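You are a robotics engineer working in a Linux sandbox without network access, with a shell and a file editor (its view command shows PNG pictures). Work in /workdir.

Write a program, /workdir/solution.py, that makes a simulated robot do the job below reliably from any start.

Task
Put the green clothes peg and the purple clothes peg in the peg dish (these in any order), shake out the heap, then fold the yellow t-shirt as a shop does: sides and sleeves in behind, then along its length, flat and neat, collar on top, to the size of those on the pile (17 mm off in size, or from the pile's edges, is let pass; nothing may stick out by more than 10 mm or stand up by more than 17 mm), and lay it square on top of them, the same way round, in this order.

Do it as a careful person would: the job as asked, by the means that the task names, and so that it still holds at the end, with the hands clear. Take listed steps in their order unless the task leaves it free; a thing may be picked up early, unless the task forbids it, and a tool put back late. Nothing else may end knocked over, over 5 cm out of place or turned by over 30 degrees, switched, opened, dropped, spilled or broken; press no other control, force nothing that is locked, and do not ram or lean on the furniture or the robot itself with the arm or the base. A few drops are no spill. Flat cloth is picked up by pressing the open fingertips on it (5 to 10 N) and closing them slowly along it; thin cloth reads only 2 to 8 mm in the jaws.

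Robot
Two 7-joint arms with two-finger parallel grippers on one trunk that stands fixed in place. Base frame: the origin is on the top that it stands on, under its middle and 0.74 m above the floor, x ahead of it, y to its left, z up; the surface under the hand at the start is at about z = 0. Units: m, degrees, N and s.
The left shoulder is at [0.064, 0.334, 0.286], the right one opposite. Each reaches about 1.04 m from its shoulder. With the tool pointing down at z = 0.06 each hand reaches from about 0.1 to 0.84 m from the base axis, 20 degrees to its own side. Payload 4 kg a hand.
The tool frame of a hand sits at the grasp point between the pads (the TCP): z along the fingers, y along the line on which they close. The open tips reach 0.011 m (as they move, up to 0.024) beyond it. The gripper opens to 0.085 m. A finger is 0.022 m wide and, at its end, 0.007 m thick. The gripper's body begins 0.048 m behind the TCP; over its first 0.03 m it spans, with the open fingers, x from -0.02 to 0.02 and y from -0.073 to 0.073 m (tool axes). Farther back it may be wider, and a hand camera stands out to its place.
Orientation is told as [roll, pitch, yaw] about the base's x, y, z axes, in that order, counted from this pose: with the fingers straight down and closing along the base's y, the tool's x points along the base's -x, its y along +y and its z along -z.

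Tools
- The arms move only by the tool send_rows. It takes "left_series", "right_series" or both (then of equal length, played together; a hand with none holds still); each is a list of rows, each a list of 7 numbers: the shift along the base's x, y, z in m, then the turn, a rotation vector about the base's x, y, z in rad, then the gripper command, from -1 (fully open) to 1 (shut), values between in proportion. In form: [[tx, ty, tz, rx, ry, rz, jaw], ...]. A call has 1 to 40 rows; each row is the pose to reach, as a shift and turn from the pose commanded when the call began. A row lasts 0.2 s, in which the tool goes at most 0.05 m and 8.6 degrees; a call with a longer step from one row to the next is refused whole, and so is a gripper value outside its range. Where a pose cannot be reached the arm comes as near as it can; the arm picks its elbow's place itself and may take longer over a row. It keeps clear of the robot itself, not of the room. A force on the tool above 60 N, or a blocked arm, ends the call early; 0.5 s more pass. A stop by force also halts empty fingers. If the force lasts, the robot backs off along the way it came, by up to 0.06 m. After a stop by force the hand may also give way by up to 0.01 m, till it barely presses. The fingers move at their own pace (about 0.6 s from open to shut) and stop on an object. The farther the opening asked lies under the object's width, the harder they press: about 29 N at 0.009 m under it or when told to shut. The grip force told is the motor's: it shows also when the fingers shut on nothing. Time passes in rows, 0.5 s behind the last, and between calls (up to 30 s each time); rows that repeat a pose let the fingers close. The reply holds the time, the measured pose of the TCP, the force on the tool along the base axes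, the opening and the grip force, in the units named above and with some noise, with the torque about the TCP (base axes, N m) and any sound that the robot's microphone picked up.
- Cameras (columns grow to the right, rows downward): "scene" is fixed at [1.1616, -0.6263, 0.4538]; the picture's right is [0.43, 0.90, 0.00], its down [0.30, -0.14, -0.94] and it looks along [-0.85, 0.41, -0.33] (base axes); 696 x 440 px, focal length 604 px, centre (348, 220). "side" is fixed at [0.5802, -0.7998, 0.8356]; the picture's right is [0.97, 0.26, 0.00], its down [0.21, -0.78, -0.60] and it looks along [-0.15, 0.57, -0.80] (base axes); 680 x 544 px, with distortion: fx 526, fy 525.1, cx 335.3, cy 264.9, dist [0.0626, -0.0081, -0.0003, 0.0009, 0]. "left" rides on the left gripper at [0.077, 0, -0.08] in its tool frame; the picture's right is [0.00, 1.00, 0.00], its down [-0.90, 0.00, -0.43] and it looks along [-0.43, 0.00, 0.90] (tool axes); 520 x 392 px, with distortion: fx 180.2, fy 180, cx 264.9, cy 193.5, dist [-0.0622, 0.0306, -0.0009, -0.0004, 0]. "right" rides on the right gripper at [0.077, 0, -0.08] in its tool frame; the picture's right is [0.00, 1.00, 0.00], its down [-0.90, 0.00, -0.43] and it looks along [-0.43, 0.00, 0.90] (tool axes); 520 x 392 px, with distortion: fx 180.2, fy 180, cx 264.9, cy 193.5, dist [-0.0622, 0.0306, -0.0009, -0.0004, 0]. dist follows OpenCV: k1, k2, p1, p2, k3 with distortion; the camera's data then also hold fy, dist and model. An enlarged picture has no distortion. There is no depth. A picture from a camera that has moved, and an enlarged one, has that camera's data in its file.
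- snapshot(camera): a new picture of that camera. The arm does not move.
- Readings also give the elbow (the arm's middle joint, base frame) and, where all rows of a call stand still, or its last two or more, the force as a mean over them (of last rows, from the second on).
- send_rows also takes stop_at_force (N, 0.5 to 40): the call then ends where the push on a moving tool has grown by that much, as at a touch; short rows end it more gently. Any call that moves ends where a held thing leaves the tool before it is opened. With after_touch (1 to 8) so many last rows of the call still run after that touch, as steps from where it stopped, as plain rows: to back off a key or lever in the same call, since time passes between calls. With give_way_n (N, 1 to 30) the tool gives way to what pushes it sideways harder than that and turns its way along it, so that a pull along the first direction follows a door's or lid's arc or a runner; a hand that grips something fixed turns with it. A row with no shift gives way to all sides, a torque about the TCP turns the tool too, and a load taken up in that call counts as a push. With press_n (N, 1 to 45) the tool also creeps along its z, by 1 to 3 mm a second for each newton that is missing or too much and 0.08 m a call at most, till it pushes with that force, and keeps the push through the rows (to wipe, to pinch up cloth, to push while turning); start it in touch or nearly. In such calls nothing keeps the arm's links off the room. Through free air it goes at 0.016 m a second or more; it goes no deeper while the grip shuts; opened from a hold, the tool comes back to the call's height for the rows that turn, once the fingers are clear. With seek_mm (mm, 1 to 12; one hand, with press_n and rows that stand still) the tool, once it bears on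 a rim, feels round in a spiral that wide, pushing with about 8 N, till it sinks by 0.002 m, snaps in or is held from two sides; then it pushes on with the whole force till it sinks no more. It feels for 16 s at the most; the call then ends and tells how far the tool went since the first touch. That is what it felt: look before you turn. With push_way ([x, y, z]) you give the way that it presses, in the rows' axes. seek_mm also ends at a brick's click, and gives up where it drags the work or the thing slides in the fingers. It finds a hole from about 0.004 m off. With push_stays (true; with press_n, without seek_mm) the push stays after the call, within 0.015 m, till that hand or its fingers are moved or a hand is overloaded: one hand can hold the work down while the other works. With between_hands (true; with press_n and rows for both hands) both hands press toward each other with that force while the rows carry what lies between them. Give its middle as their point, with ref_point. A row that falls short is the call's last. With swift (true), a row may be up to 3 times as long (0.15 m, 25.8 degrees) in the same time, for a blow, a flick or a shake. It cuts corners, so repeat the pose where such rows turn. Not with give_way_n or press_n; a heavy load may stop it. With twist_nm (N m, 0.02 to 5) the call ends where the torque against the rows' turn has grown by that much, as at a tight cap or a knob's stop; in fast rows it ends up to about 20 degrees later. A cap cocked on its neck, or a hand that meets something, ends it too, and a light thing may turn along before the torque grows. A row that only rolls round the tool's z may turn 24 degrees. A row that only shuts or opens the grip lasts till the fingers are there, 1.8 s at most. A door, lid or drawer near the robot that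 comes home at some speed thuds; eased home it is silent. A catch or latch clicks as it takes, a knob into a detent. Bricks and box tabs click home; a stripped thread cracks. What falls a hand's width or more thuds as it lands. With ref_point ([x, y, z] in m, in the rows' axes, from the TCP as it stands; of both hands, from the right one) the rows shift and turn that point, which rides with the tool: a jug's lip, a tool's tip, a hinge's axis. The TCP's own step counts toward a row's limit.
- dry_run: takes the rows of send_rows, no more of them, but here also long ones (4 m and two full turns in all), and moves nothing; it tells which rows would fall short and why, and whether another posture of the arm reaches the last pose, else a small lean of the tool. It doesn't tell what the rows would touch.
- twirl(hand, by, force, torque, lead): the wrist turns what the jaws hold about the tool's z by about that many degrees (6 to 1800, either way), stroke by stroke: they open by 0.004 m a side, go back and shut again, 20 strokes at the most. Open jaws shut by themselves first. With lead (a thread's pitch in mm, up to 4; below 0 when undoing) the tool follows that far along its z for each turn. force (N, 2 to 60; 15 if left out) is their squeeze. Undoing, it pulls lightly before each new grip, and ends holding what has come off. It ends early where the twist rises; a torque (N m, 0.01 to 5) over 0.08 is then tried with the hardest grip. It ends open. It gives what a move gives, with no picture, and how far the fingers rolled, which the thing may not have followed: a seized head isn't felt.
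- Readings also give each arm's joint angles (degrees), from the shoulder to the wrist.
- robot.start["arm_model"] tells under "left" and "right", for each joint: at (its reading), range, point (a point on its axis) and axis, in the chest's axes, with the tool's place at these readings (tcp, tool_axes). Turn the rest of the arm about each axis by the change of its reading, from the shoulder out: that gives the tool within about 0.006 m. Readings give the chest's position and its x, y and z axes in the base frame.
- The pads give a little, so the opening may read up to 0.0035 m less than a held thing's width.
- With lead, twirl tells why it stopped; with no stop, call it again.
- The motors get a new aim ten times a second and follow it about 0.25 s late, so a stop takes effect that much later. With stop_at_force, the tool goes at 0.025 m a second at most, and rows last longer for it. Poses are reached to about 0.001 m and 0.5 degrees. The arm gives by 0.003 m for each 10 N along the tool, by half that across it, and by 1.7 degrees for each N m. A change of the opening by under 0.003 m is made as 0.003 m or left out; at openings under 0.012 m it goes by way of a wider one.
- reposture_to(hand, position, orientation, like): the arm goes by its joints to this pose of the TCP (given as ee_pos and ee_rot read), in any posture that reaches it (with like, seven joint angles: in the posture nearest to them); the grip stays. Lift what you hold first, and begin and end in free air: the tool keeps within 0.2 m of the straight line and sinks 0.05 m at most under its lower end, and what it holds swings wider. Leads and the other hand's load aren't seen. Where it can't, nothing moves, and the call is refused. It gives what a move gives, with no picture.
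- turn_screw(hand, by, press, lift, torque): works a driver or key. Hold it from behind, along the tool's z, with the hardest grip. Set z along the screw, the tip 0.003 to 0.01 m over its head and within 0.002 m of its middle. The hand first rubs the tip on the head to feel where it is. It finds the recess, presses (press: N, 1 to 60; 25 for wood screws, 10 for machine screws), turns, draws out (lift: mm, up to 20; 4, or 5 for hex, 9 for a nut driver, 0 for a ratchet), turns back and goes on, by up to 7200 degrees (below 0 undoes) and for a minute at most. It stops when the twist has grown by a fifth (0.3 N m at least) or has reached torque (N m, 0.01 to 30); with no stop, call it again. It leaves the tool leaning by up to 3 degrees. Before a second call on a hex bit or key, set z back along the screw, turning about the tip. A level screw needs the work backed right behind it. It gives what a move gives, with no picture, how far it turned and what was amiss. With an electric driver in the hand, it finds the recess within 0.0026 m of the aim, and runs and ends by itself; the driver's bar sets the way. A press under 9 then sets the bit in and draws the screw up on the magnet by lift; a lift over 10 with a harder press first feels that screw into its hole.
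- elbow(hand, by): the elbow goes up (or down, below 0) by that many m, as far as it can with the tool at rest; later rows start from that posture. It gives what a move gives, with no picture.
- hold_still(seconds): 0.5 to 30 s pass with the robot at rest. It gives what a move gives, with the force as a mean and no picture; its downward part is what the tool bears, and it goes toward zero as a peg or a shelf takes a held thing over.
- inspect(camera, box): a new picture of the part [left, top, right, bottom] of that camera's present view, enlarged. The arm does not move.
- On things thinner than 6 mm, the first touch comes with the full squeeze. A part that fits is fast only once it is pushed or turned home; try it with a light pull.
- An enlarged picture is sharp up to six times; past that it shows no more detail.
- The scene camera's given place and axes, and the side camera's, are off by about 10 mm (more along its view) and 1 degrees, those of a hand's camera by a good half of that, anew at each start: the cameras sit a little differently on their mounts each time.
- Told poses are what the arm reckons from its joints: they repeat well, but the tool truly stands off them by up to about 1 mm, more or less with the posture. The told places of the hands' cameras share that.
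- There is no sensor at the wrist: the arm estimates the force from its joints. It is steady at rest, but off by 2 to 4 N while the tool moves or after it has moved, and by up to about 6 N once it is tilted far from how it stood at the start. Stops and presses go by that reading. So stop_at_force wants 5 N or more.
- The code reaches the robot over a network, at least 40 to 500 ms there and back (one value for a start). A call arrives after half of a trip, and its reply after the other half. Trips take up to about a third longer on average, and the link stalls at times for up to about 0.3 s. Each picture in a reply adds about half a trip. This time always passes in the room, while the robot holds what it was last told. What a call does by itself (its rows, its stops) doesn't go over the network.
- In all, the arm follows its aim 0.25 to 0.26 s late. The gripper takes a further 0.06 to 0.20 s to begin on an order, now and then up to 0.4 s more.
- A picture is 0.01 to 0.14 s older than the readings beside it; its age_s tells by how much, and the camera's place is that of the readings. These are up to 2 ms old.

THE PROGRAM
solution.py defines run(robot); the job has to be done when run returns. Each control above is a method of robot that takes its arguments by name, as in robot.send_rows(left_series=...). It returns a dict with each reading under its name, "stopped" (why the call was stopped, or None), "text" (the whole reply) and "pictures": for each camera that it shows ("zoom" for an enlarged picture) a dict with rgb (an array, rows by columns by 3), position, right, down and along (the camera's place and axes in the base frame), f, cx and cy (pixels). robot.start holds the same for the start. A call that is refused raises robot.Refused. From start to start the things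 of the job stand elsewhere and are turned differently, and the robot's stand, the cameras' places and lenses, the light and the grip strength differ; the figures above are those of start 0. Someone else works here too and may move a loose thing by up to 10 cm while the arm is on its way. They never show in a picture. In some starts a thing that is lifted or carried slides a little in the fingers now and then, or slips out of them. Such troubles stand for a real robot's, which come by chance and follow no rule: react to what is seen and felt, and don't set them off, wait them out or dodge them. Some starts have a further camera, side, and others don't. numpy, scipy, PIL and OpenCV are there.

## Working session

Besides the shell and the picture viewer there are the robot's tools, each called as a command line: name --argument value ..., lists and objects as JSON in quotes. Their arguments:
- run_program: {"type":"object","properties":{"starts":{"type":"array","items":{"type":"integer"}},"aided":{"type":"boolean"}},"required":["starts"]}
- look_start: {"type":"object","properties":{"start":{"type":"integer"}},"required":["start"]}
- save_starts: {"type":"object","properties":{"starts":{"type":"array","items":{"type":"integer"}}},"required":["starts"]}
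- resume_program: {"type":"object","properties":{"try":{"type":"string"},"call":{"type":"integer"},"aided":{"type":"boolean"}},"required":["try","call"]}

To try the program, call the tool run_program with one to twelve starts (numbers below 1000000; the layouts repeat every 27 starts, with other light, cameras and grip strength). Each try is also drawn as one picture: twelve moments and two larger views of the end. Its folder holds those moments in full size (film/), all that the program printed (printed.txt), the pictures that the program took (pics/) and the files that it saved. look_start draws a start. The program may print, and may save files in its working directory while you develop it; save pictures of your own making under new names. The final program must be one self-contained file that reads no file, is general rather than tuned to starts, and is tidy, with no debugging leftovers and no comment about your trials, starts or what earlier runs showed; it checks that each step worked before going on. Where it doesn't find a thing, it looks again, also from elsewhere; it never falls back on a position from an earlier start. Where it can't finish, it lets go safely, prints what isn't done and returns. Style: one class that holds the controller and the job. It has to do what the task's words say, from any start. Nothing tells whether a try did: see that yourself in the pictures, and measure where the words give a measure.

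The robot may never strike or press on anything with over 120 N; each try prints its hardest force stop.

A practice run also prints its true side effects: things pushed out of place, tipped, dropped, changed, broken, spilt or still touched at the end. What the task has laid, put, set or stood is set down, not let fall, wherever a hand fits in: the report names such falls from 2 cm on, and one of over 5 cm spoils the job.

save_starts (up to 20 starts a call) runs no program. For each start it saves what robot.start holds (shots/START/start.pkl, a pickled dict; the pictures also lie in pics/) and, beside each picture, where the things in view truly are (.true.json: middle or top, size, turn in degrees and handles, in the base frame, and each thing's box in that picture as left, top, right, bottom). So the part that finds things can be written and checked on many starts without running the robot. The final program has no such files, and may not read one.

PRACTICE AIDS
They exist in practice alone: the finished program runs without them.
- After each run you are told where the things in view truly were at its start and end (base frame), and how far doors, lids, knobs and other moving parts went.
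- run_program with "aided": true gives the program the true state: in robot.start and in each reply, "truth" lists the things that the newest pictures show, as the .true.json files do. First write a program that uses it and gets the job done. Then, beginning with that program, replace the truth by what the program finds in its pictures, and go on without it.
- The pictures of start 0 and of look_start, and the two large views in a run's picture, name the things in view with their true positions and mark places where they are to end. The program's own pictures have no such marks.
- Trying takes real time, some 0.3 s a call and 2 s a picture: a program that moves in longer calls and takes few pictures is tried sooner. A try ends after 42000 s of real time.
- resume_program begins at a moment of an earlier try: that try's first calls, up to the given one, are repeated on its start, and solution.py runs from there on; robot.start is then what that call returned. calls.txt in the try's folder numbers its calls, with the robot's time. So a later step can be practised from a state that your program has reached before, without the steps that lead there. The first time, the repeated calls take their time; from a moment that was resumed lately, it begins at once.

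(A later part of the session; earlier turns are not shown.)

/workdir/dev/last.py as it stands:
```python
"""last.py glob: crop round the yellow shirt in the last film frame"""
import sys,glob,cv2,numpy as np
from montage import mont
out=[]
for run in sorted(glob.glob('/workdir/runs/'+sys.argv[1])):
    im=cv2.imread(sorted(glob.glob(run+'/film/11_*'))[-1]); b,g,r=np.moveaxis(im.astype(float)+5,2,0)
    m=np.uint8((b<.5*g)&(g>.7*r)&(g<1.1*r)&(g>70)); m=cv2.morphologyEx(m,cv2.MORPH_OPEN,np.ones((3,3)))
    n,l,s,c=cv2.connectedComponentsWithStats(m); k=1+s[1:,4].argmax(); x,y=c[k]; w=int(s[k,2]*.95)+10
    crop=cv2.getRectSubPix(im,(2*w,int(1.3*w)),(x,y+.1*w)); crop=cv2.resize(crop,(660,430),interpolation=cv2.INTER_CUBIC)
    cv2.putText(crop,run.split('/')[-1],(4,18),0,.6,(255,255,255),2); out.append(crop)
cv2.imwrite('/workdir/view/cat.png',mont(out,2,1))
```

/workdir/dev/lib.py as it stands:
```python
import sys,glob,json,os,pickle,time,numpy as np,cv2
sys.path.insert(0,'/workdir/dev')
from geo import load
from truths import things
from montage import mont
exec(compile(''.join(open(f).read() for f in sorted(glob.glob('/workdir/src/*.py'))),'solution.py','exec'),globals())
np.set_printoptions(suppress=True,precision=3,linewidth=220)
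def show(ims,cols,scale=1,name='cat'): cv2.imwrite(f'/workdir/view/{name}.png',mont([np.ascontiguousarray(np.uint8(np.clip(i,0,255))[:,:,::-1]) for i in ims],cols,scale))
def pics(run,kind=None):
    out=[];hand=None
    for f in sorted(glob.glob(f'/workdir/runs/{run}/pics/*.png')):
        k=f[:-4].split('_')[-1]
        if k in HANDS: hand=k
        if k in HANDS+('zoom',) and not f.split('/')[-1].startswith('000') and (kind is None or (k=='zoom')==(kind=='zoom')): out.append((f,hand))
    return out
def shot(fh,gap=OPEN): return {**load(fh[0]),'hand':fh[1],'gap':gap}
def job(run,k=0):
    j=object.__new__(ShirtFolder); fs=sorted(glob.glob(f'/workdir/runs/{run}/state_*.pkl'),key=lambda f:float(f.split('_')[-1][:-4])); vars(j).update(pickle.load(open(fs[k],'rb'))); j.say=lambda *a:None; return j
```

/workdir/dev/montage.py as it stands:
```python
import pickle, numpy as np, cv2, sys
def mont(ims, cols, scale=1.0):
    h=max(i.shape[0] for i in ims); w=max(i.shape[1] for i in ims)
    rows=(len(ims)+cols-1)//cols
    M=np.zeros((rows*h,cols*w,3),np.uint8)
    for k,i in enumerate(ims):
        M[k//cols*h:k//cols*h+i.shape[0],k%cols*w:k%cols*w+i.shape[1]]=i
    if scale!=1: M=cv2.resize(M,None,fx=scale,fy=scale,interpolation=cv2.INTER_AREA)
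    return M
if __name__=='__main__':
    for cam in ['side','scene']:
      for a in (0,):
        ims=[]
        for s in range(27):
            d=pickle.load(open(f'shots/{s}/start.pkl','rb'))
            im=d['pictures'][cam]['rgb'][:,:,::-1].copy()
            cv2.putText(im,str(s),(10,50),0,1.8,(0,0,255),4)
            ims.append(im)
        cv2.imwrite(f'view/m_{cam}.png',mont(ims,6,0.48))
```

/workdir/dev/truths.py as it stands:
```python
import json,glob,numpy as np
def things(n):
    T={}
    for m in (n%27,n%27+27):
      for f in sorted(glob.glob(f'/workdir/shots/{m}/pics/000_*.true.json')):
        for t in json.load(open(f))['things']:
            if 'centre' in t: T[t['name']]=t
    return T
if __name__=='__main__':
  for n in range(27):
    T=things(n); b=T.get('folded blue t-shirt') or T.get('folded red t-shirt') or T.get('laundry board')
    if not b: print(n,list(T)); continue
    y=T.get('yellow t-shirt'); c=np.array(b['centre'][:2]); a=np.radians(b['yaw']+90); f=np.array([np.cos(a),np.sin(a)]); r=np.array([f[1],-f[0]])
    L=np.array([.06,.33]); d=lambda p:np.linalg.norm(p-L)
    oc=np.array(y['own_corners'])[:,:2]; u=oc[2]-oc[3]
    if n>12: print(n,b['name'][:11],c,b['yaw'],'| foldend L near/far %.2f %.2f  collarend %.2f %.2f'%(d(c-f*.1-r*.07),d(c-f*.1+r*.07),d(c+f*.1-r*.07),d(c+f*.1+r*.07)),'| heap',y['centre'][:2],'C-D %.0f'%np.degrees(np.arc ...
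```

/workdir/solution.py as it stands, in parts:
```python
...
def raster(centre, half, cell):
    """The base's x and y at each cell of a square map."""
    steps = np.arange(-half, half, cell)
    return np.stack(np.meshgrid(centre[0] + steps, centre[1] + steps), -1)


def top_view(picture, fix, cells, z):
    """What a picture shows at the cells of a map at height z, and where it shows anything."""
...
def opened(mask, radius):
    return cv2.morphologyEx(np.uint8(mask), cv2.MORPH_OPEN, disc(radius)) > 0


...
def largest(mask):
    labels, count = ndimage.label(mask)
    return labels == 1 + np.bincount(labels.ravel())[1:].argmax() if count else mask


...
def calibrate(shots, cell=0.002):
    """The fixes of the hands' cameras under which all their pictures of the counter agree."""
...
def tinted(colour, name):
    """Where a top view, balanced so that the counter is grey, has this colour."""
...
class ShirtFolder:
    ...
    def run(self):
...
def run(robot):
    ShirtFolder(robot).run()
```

View /workdir/view/cat.png

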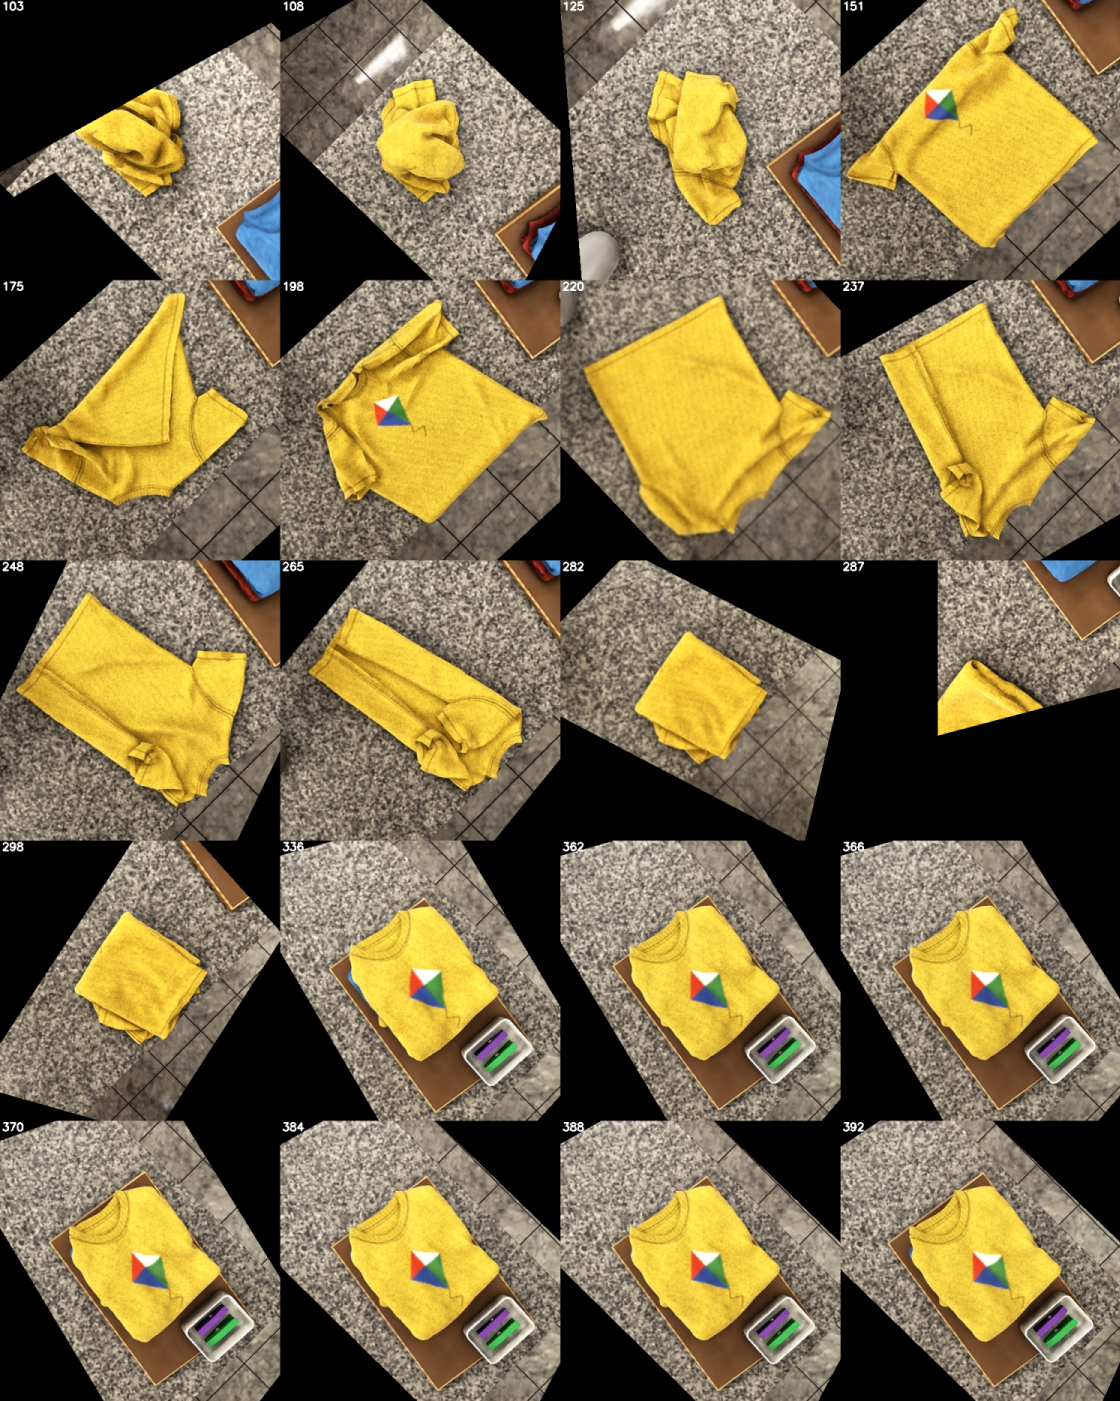

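run_program --starts '[496170,759884,170022,493768,996003,198816]' --aided false

```text
start 496170: the program ran to its end; ended at 520 s after 251 calls; force stops 0; side effects: none; picture: runs/031_start496170/film.png
truly, at the start (base frame, m): green clothes peg middle [0.464, -0.325, 0.018], turned 51.0 degrees; peg dish top [0.622, -0.319, 0.016], turned 179.0 degrees; purple clothes peg middle [0.52, -0.317, 0.021], turned -1.0 degrees; yellow t-shirt middle [0.516, 0.234, 0.032], its own corners (two of the hem, then the upper outer ends) [[0.528, 0.155, 0.001], [0.513, 0.227, 0.001], [0.609, 0.292, 0.001], [0.444, 0.172, 0.001]], the middle of its top edge [0.53, 0.32, 0.005], 20% lying open; folded blue t-shirt middle [0.57, -0.136, 0.043], turned 0.0 degrees; laundry board middle [0.567, -0.188, 0.006], turned -1.0 degrees; peg dish middle [0.622, -0.319, 0.027], turned -1.0 degrees; folded red t-shirt middle [0.57, -0.129, 0.022], turned -2.0 degrees
truly, at the end (base frame, m): green clothes peg middle [0.622, -0.335, 0.022], turned 27.0 degrees; peg dish top [0.622, -0.317, 0.016], turned 179.0 degrees; purple clothes peg middle [0.618, -0.301, 0.025], turned -90.0 degrees; yellow t-shirt middle [0.569, -0.147, 0.066], its own corners (two of the hem, then the upper outer ends) [[0.544, -0.051, 0.056], [0.62, -0.074, 0.058], [0.548, -0.098, 0.068], [0.611, -0.118, 0.063]], the middle of its top edge [0.569, -0.022, 0.056], 27% lying open; folded blue t-shirt middle [0.57, -0.136, 0.043], turned 0.0 degrees; peg dish middle [0.622, -0.317, 0.027], turned -1.0 degrees; laundry board middle [0.567, -0.188, 0.006], turned -1.0 degrees; folded red t-shirt middle [0.57, -0.129, 0.022], turned -2.0 degrees
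The shirt lies on the pile, its edges within 5 mm of the others and flat to 9 mm.

start 759884: the program ran to its end; ended at 446 s after 239 calls; force stops 0; side effects: none; picture: runs/031_start759884/film.png
truly, at the start (base frame, m): green clothes peg middle [0.378, -0.307, 0.021], turned 0.0 degrees; peg dish top [0.53, -0.307, 0.016], turned 180.0 degrees; purple clothes peg middle [0.428, -0.307, 0.021], turned 0.0 degrees; yellow t-shirt middle [0.428, 0.243, 0.032], its own corners (two of the hem, then the upper outer ends) [[0.425, 0.163, 0.001], [0.424, 0.236, 0.001], [0.531, 0.283, 0.001], [0.346, 0.195, 0.001]], the middle of its top edge [0.459, 0.324, 0.005], 21% lying open; folded blue t-shirt middle [0.476, -0.126, 0.043], turned 0.0 degrees; folded red t-shirt middle [0.475, -0.118, 0.022], turned -1.0 degrees; laundry board middle [0.474, -0.177, 0.006], turned 0.0 degrees; peg dish middle [0.53, -0.307, 0.027], turned 0.0 degrees
truly, at the end (base frame, m): green clothes peg middle [0.529, -0.322, 0.025], turned -85.0 degrees; peg dish top [0.53, -0.305, 0.016], turned 180.0 degrees; purple clothes peg middle [0.529, -0.289, 0.025], turned -90.0 degrees; yellow t-shirt middle [0.473, -0.139, 0.066], its own corners (two of the hem, then the upper outer ends) [[0.44, -0.042, 0.06], [0.496, -0.047, 0.059], [0.426, -0.097, 0.072], [0.52, -0.12, 0.071]], the middle of its top edge [0.468, -0.015, 0.055], 27% lying open; peg dish middle [0.53, -0.305, 0.027], turned 0.0 degrees; folded blue t-shirt middle [0.476, -0.126, 0.043], turned 0.0 degrees; laundry board middle [0.474, -0.177, 0.006], turned 0.0 degrees; folded red t-shirt middle [0.475, -0.118, 0.022], turned -1.0 degrees
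The shirt lies on the pile, its edges within 8 mm of the others and flat to 6 mm.

start 170022: the program ran to its end; ended at 581 s after 255 calls; force stops 0; side effects: none; picture: runs/031_start170022/film.png
truly, at the start (base frame, m): green clothes peg middle [0.506, -0.321, 0.021], turned 22.0 degrees; peg dish top [0.648, -0.265, 0.016], turned -158.0 degrees; purple clothes peg middle [0.553, -0.302, 0.021], turned 22.0 degrees; yellow t-shirt middle [0.557, 0.213, 0.032], its own corners (two of the hem, then the upper outer ends) [[0.589, 0.141, 0.001], [0.556, 0.206, 0.001], [0.633, 0.294, 0.001], [0.504, 0.135, 0.001]], the middle of its top edge [0.549, 0.3, 0.005], 21% lying open; folded blue t-shirt middle [0.53, -0.116, 0.043], turned 22.0 degrees; laundry board middle [0.547, -0.165, 0.006], turned 22.0 degrees; peg dish middle [0.648, -0.265, 0.027], turned 22.0 degrees; folded red t-shirt middle [0.527, -0.11, 0.022], turned 21.0 degrees
truly, at the end (base frame, m): green clothes peg middle [0.653, -0.28, 0.025], turned 110.0 degrees; peg dish top [0.647, -0.263, 0.016], turned -159.0 degrees; purple clothes peg middle [0.643, -0.248, 0.025], turned 112.0 degrees; yellow t-shirt middle [0.537, -0.134, 0.066], its own corners (two of the hem, then the upper outer ends) [[0.466, -0.056, 0.064], [0.528, -0.054, 0.061], [0.504, -0.117, 0.071], [0.569, -0.084, 0.071]], the middle of its top edge [0.486, -0.024, 0.055], 28% lying open; folded blue t-shirt middle [0.53, -0.116, 0.043], turned 22.0 degrees; laundry board middle [0.547, -0.165, 0.006], turned 22.0 degrees; folded red t-shirt middle [0.527, -0.11, 0.022], turned 21.0 degrees; peg dish middle [0.647, -0.263, 0.027], turned 21.0 degrees
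The shirt lies on the pile, its edges within 7 mm of the others and flat to 4 mm.

start 493768: the program ran to its end; ended at 515 s after 250 calls; force stops 0; side effects: none; picture: runs/031_start493768/film.png
truly, at the start (base frame, m): green clothes peg middle [0.097, -0.573, 0.021], turned -55.0 degrees; peg dish top [0.184, -0.698, 0.016], turned 125.0 degrees; purple clothes peg middle [0.136, -0.623, 0.018], turned 98.0 degrees; yellow t-shirt middle [0.577, -0.284, 0.032], its own corners (two of the hem, then the upper outer ends) [[0.543, -0.356, 0.001], [0.57, -0.288, 0.001], [0.687, -0.286, 0.001], [0.483, -0.296, 0.001]], the middle of its top edge [0.636, -0.22, 0.005], 20% lying open; peg dish middle [0.184, -0.698, 0.027], turned -55.0 degrees; laundry board middle [0.258, -0.577, 0.006], turned -55.0 degrees; folded blue t-shirt middle [0.302, -0.55, 0.043], turned -55.0 degrees; folded red t-shirt middle [0.311, -0.549, 0.022], turned -56.0 degrees
truly, at the end (base frame, m): green clothes peg middle [0.199, -0.688, 0.025], turned 34.0 degrees; peg dish top [0.18, -0.7, 0.016], turned 126.0 degrees; purple clothes peg middle [0.168, -0.707, 0.022], turned 78.0 degrees; yellow t-shirt middle [0.294, -0.553, 0.066], its own corners (two of the hem, then the upper outer ends) [[0.337, -0.496, 0.055], [0.396, -0.528, 0.056], [0.271, -0.508, 0.063], [0.354, -0.572, 0.07]], the middle of its top edge [0.399, -0.483, 0.053], 27% lying open; folded blue t-shirt middle [0.302, -0.55, 0.043], turned -55.0 degrees; folded red t-shirt middle [0.311, -0.55, 0.022], turned -56.0 degrees
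The shirt lies on the pile, its edges within 11 mm of the others and flat to 5 mm.

start 996003: the program ran to its end; ended at 545 s after 258 calls; force stops 0; side effects: none; picture: runs/031_start996003/film.png
truly, at the start (base frame, m): green clothes peg middle [0.28, -0.494, 0.021], turned -51.0 degrees; peg dish top [0.375, -0.613, 0.016], turned 129.0 degrees; purple clothes peg middle [0.311, -0.533, 0.021], turned -51.0 degrees; yellow t-shirt middle [0.709, -0.103, 0.032], its own corners (two of the hem, then the upper outer ends) [[0.66, -0.165, 0.001], [0.702, -0.106, 0.001], [0.816, -0.132, 0.001], [0.615, -0.093, 0.001]], the middle of its top edge [0.782, -0.056, 0.005], 20% lying open; folded blue t-shirt middle [0.482, -0.457, 0.043], turned -51.0 degrees; folded red t-shirt middle [0.49, -0.455, 0.022], turned -52.0 degrees; laundry board middle [0.441, -0.487, 0.006], turned -51.0 degrees; peg dish middle [0.375, -0.613, 0.027], turned -51.0 degrees
truly, at the end (base frame, m): green clothes peg middle [0.386, -0.604, 0.025], turned -142.0 degrees; peg dish top [0.373, -0.614, 0.016], turned 129.0 degrees; purple clothes peg middle [0.362, -0.624, 0.025], turned -141.0 degrees; yellow t-shirt middle [0.469, -0.466, 0.066], its own corners (two of the hem, then the upper outer ends) [[0.52, -0.397, 0.055], [0.558, -0.436, 0.058], [0.486, -0.437, 0.065], [0.488, -0.441, 0.059]], the middle of its top edge [0.569, -0.392, 0.055], 28% lying open; folded blue t-shirt middle [0.482, -0.457, 0.043], turned -51.0 degrees; folded red t-shirt middle [0.49, -0.455, 0.022], turned -52.0 degrees; laundry board middle [0.441, -0.487, 0.006], turned -51.0 degrees
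The shirt lies on the pile, its edges within 7 mm of the others and flat to 9 mm.

start 198816: the program ran to its end; ended at 493 s after 248 calls; force stops 0; side effects: none; picture: runs/031_start198816/film.png
truly, at the start (base frame, m): green clothes peg middle [0.262, -0.584, 0.021], turned -47.0 degrees; peg dish top [0.366, -0.694, 0.016], turned 133.0 degrees; purple clothes peg middle [0.296, -0.62, 0.021], turned -47.0 degrees; yellow t-shirt middle [0.71, -0.236, 0.032], its own corners (two of the hem, then the upper outer ends) [[0.651, -0.29, 0.001], [0.703, -0.238, 0.001], [0.81, -0.282, 0.001], [0.619, -0.211, 0.001]], the middle of its top edge [0.79, -0.201, 0.005], 21% lying open; peg dish middle [0.366, -0.694, 0.027], turned -47.0 degrees; laundry board middle [0.422, -0.563, 0.006], turned -47.0 degrees; folded blue t-shirt middle [0.461, -0.53, 0.043], turned -46.0 degrees
truly, at the end (base frame, m): green clothes peg middle [0.379, -0.684, 0.025], turned 41.0 degrees; peg dish top [0.367, -0.694, 0.016], turned 133.0 degrees; purple clothes peg middle [0.357, -0.703, 0.025], turned 43.0 degrees; yellow t-shirt middle [0.446, -0.54, 0.067], its own corners (two of the hem, then the upper outer ends) [[0.467, -0.482, 0.057], [0.518, -0.501, 0.058], [0.466, -0.49, 0.073], [0.483, -0.538, 0.071]], the middle of its top edge [0.535, -0.453, 0.055], 27% lying open; folded blue t-shirt middle [0.461, -0.53, 0.043], turned -46.0 degrees; folded red t-shirt middle [0.466, -0.525, 0.022], turned -47.0 degrees; laundry board middle [0.422, -0.564, 0.006], turned -47.0 degrees
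The shirt lies on the pile, its edges within 7 mm of the others and flat to 4 mm.
```

```bash
cd /workdir; cmp solution.py dev/final_030.py && echo same; cd dev; python3 ends2.py 031_start496170:0.57,-0.136,0 031_start759884:0.476,-0.126,0 031_start170022:0.53,-0.116,22 031_start493768:0.302,-0.55,-55 031_start996003:0.482,-0.457,-51 031_start198816:0.461,-0.53,-46; cp ../view/cat.png ../view/tops.png; python3 juts.py '031_*'; python3 last.py '031_*'; cp ../view/cat.png ../view/ends.png
```

```text
same
031_start759884 cal 1663 edges(l,b,r,t) [ 3. -1. -4.  2.] size [188. 230.] thick med 24 max 30
031_start496170 cal 1884 edges(l,b,r,t) [ 1. -4.  3.  5.] size [193. 230.] thick med 20 max 29
031_start493768 cal 1430 edges(l,b,r,t) [ 0. -7. -5.  7.] size [184. 229.] thick med 23 max 29
031_start170022 cal 2083 edges(l,b,r,t) [ 6.  7.  1. -6.] size [196. 230.] thick med 25 max 29
031_start996003 cal 2388 edges(l,b,r,t) [ 4.  4.  5. -3.] size [198. 230.] thick med 21 max 31
031_start198816 cal 2379 edges(l,b,r,t) [ 7.  1.  2. -4.] size [198. 226.] thick med 25 max 31
031_start170022 [185. 227.] juts [4. 5.] [[83, 85, 85, 88, 89, 91, 93, 95, 96, 95, 94, 92], [84, 84, 87, 88, 89, 91, 92, 94, 96, 96, 95, 90]]
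031_start198816 [190. 228.] juts [2. 3.] [[89, 93, 94, 95, 96, 96, 97, 97, 97, 96, 94, 89], [94, 95, 93, 92, 93, 95, 96, 97, 98, 98, 96, 88]]
031_start493768 [179. 225.] juts [1. 1.] [[90, 90, 89, 89, 89, 90, 89, 89, 89, 87, 84, 81], [90, 90, 88, 88, 90, 90, 89, 89, 89, 88, 84, 78]]
031_start496170 [181. 231.] juts [2. 5.] [[88, 86, 87, 88, 90, 90, 91, 92, 93, 93, 91, 89], [87, 87, 88, 89, 90, 89, 90, 89, 90, 94, 94, 89]]
031_start759884 [178. 225.] juts [2. 1.] [[86, 87, 88, 89, 89, 90, 90, 91, 90, 88, 87, 81], [89, 90, 89, 87, 87, 88, 89, 89, 89, 89, 90, 88]]
031_start996003 [189. 231.] juts [2. 3.] [[91, 91, 91, 93, 95, 96, 96, 95, 95, 95, 94, 91], [89, 93, 93, 92, 93, 96, 96, 97, 96, 94, 93, 92]]
```

View /workdir/view/tops.png

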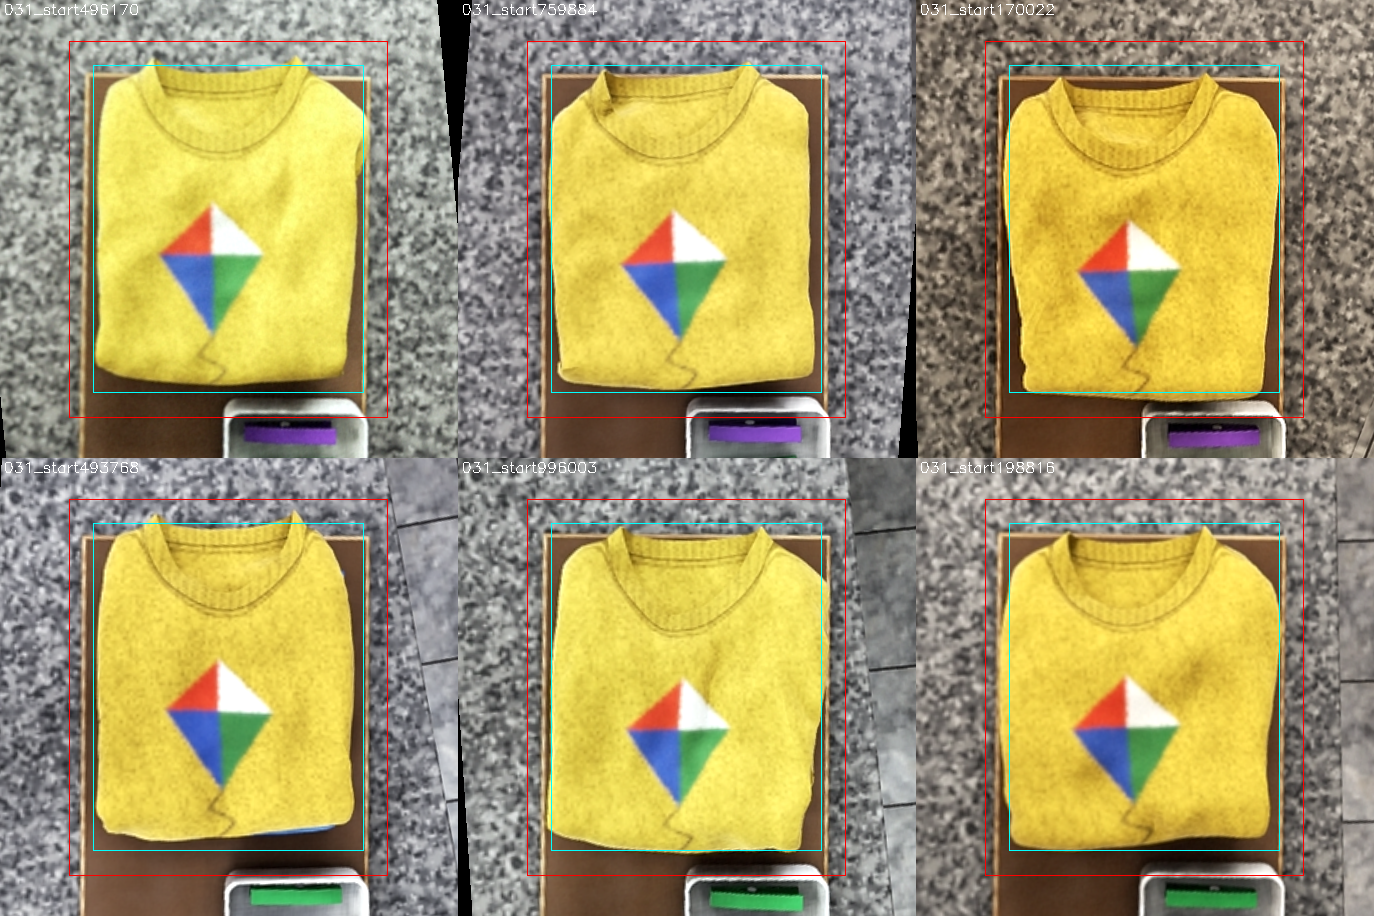

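View /workdir/view/ends.png

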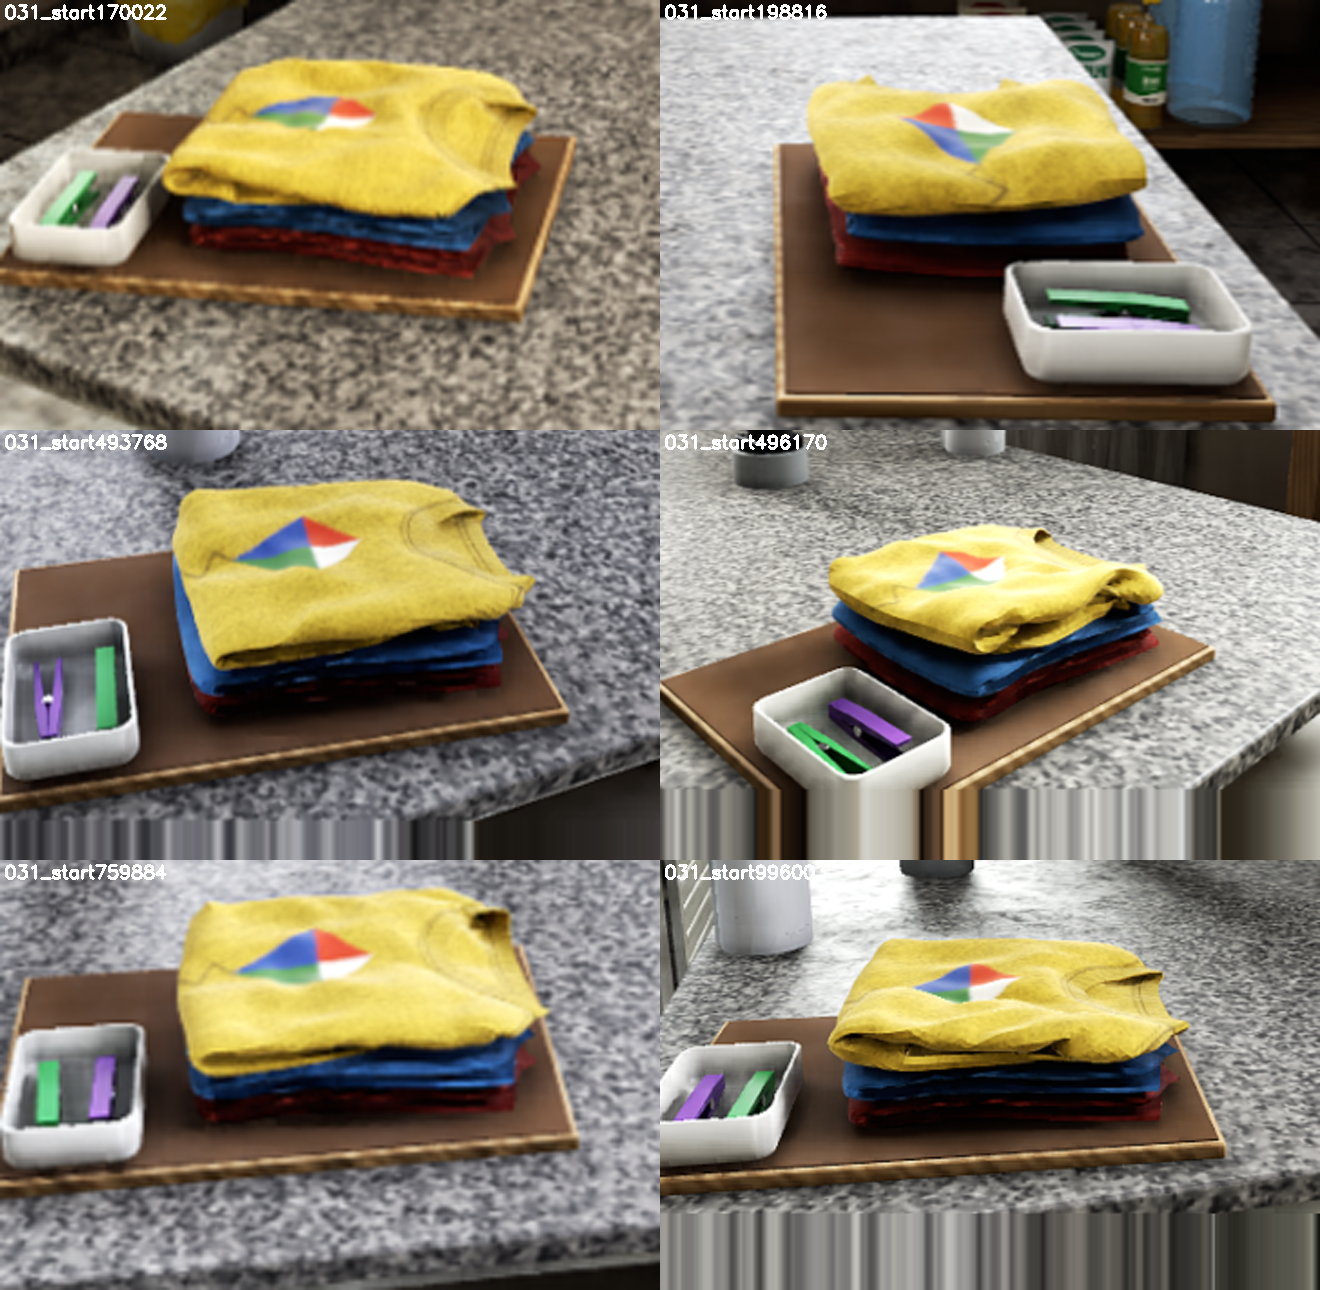

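```bash
cd /workdir; grep -nE "DEV|DEBUG|open\(|pickle|imwrite|truth|self\.say|KNOBS|start [0-9]" solution.py; grep -c "^class " solution.py; grep -n "print(" solution.py; for r in runs/03[01]_*; do cmp -s solution.py $r/solution.py && echo -n "ok "; done; echo; cd dev; cat > strips.py <<'E'
from lib import *
def work(run):
    fix,_,_=calibrate([(h,shot((f,h))) for f,h in pics(run,'plain')[:12]]); out=[]
    for f,h in pics(run,'zoom'):
        n=int(f.split('/')[-1][:3])
        if n<120: continue
        P=shot((f,h)); cells=raster((.35,0),.9,.004); c,seen=top_view(P,fix[h],cells,.01)
        m=largest(opened(tinted(c/np.median(c[seen],0).mean(),'yellow'),1))
        if m.sum()<1800: continue
        cells=raster(cells[m].mean(0),.28,.0032); c,seen=top_view(P,fix[h],cells,.01)
        im=np.ascontiguousarray(np.uint8(np.clip(c/np.percentile(c,99)*255,0,255))[::-1]); cv2.putText(im,run[9:]+' '+str(n),(3,12),0,.4,(255,255,255),1); out.append(im)
    return (out+[np.zeros_like(out[0])]*10)[:10]
from multiprocessing import Pool
runs=['030_start120754','030_start42661','030_start440997']+[r.split('/')[-1] for r in sorted(glob.glob('/workdir/runs/031_*'))]
show(sum(Pool(2).map(work,runs,1),[]),10,1)
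E
python3 strips.py
```

```text
1
1545:        print(f'The shirt lies on the pile, its edges within {1000 * off:.0f} mm of the others '
1570:                print(f'Beginning the shirt again: {trouble}.')
1595:                print(f'Not done: {"; ".join(todo)} ({trouble}).')
ok ok ok ok ok ok ok ok ok ok ok ok 
```

View /workdir/view/cat.png

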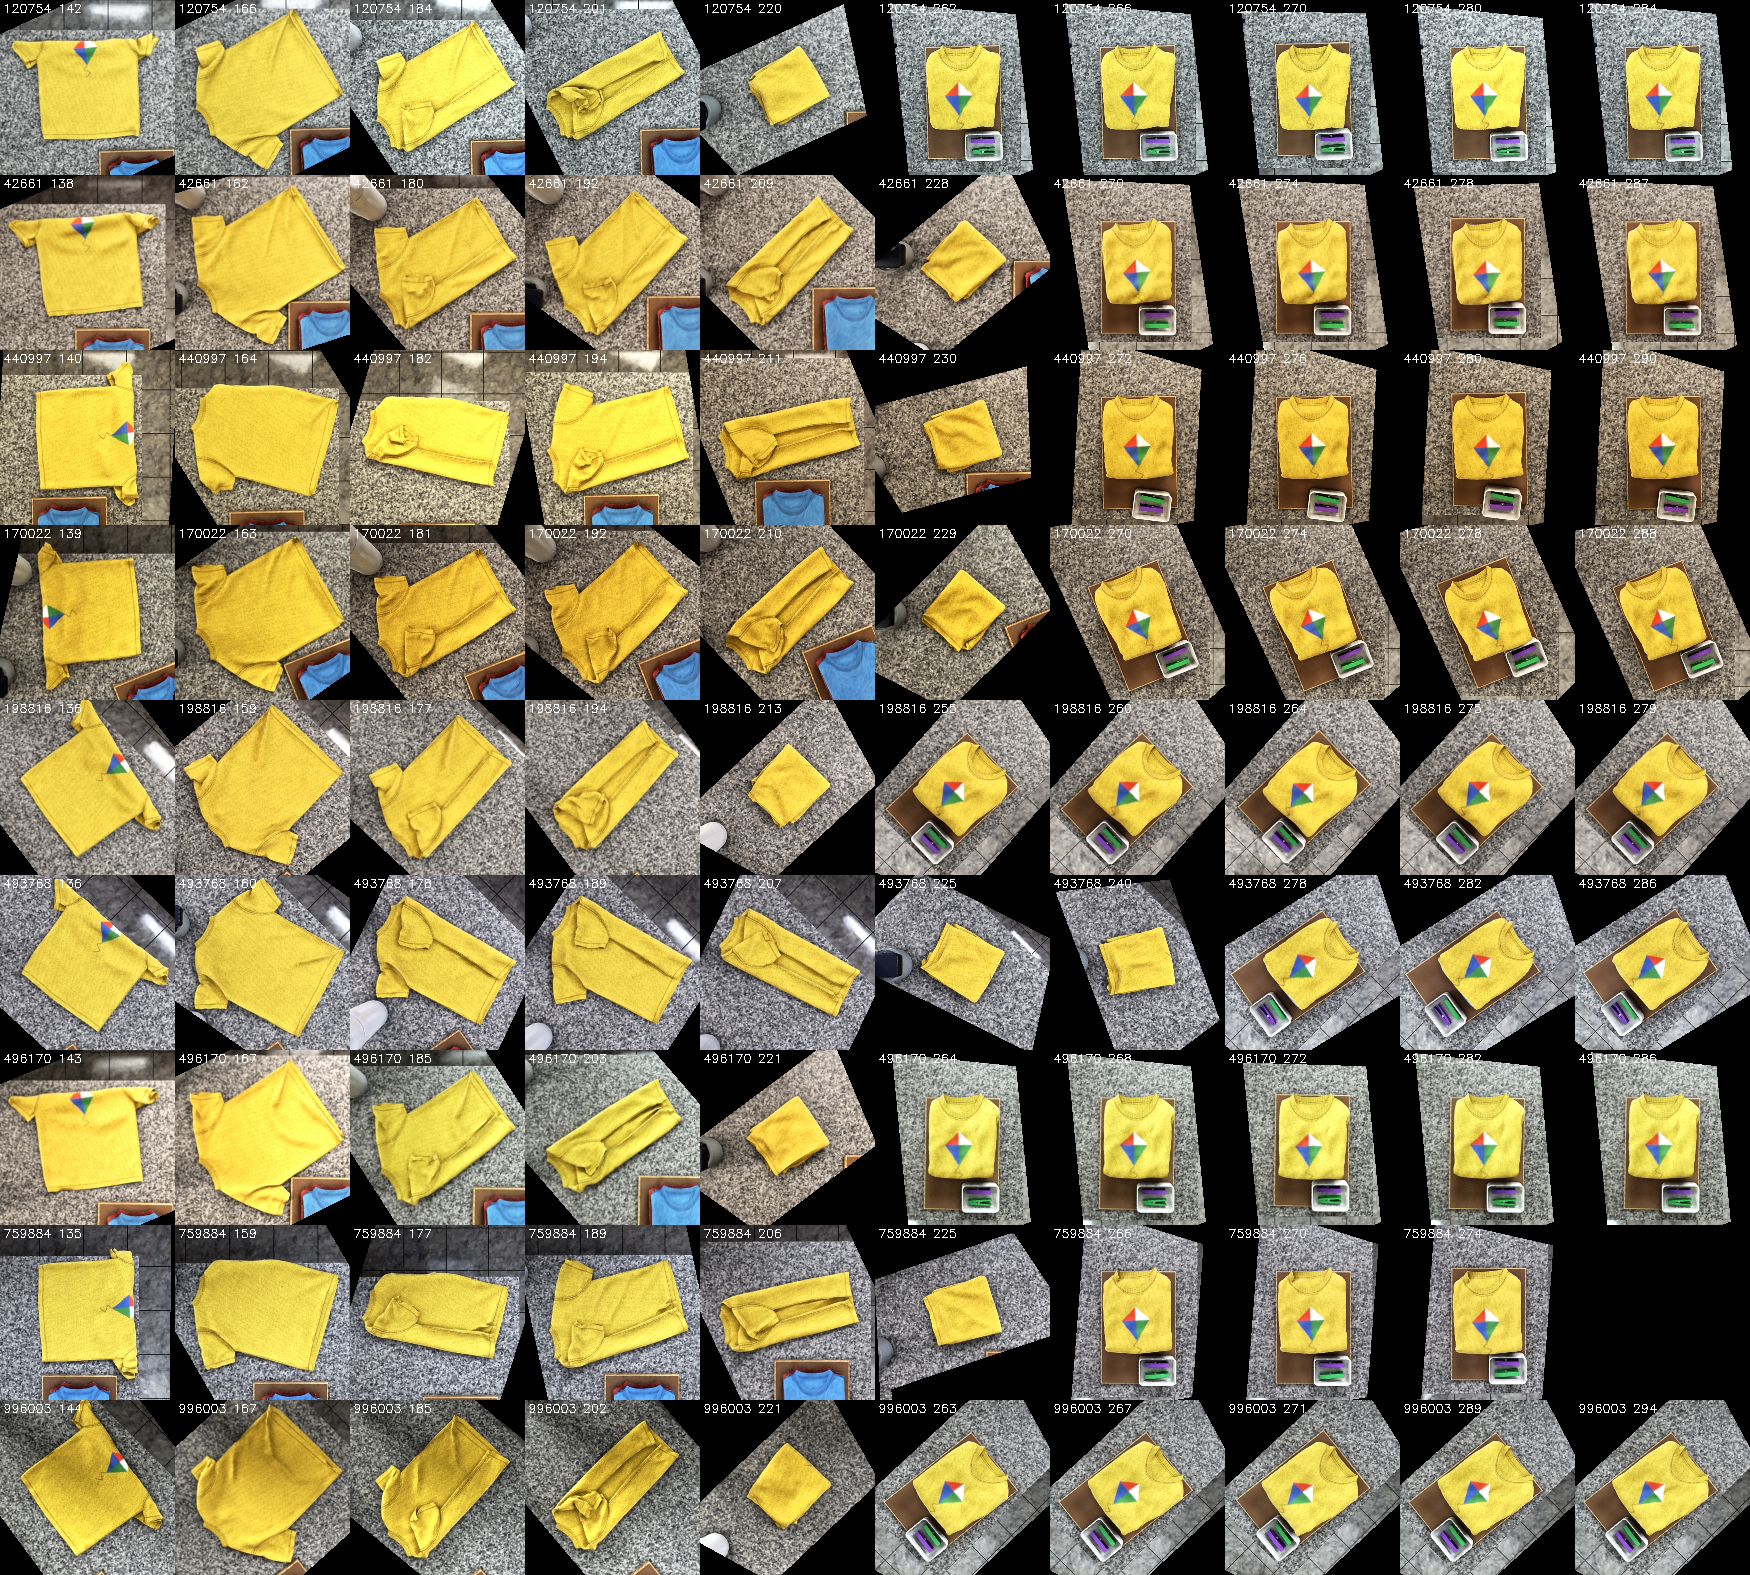

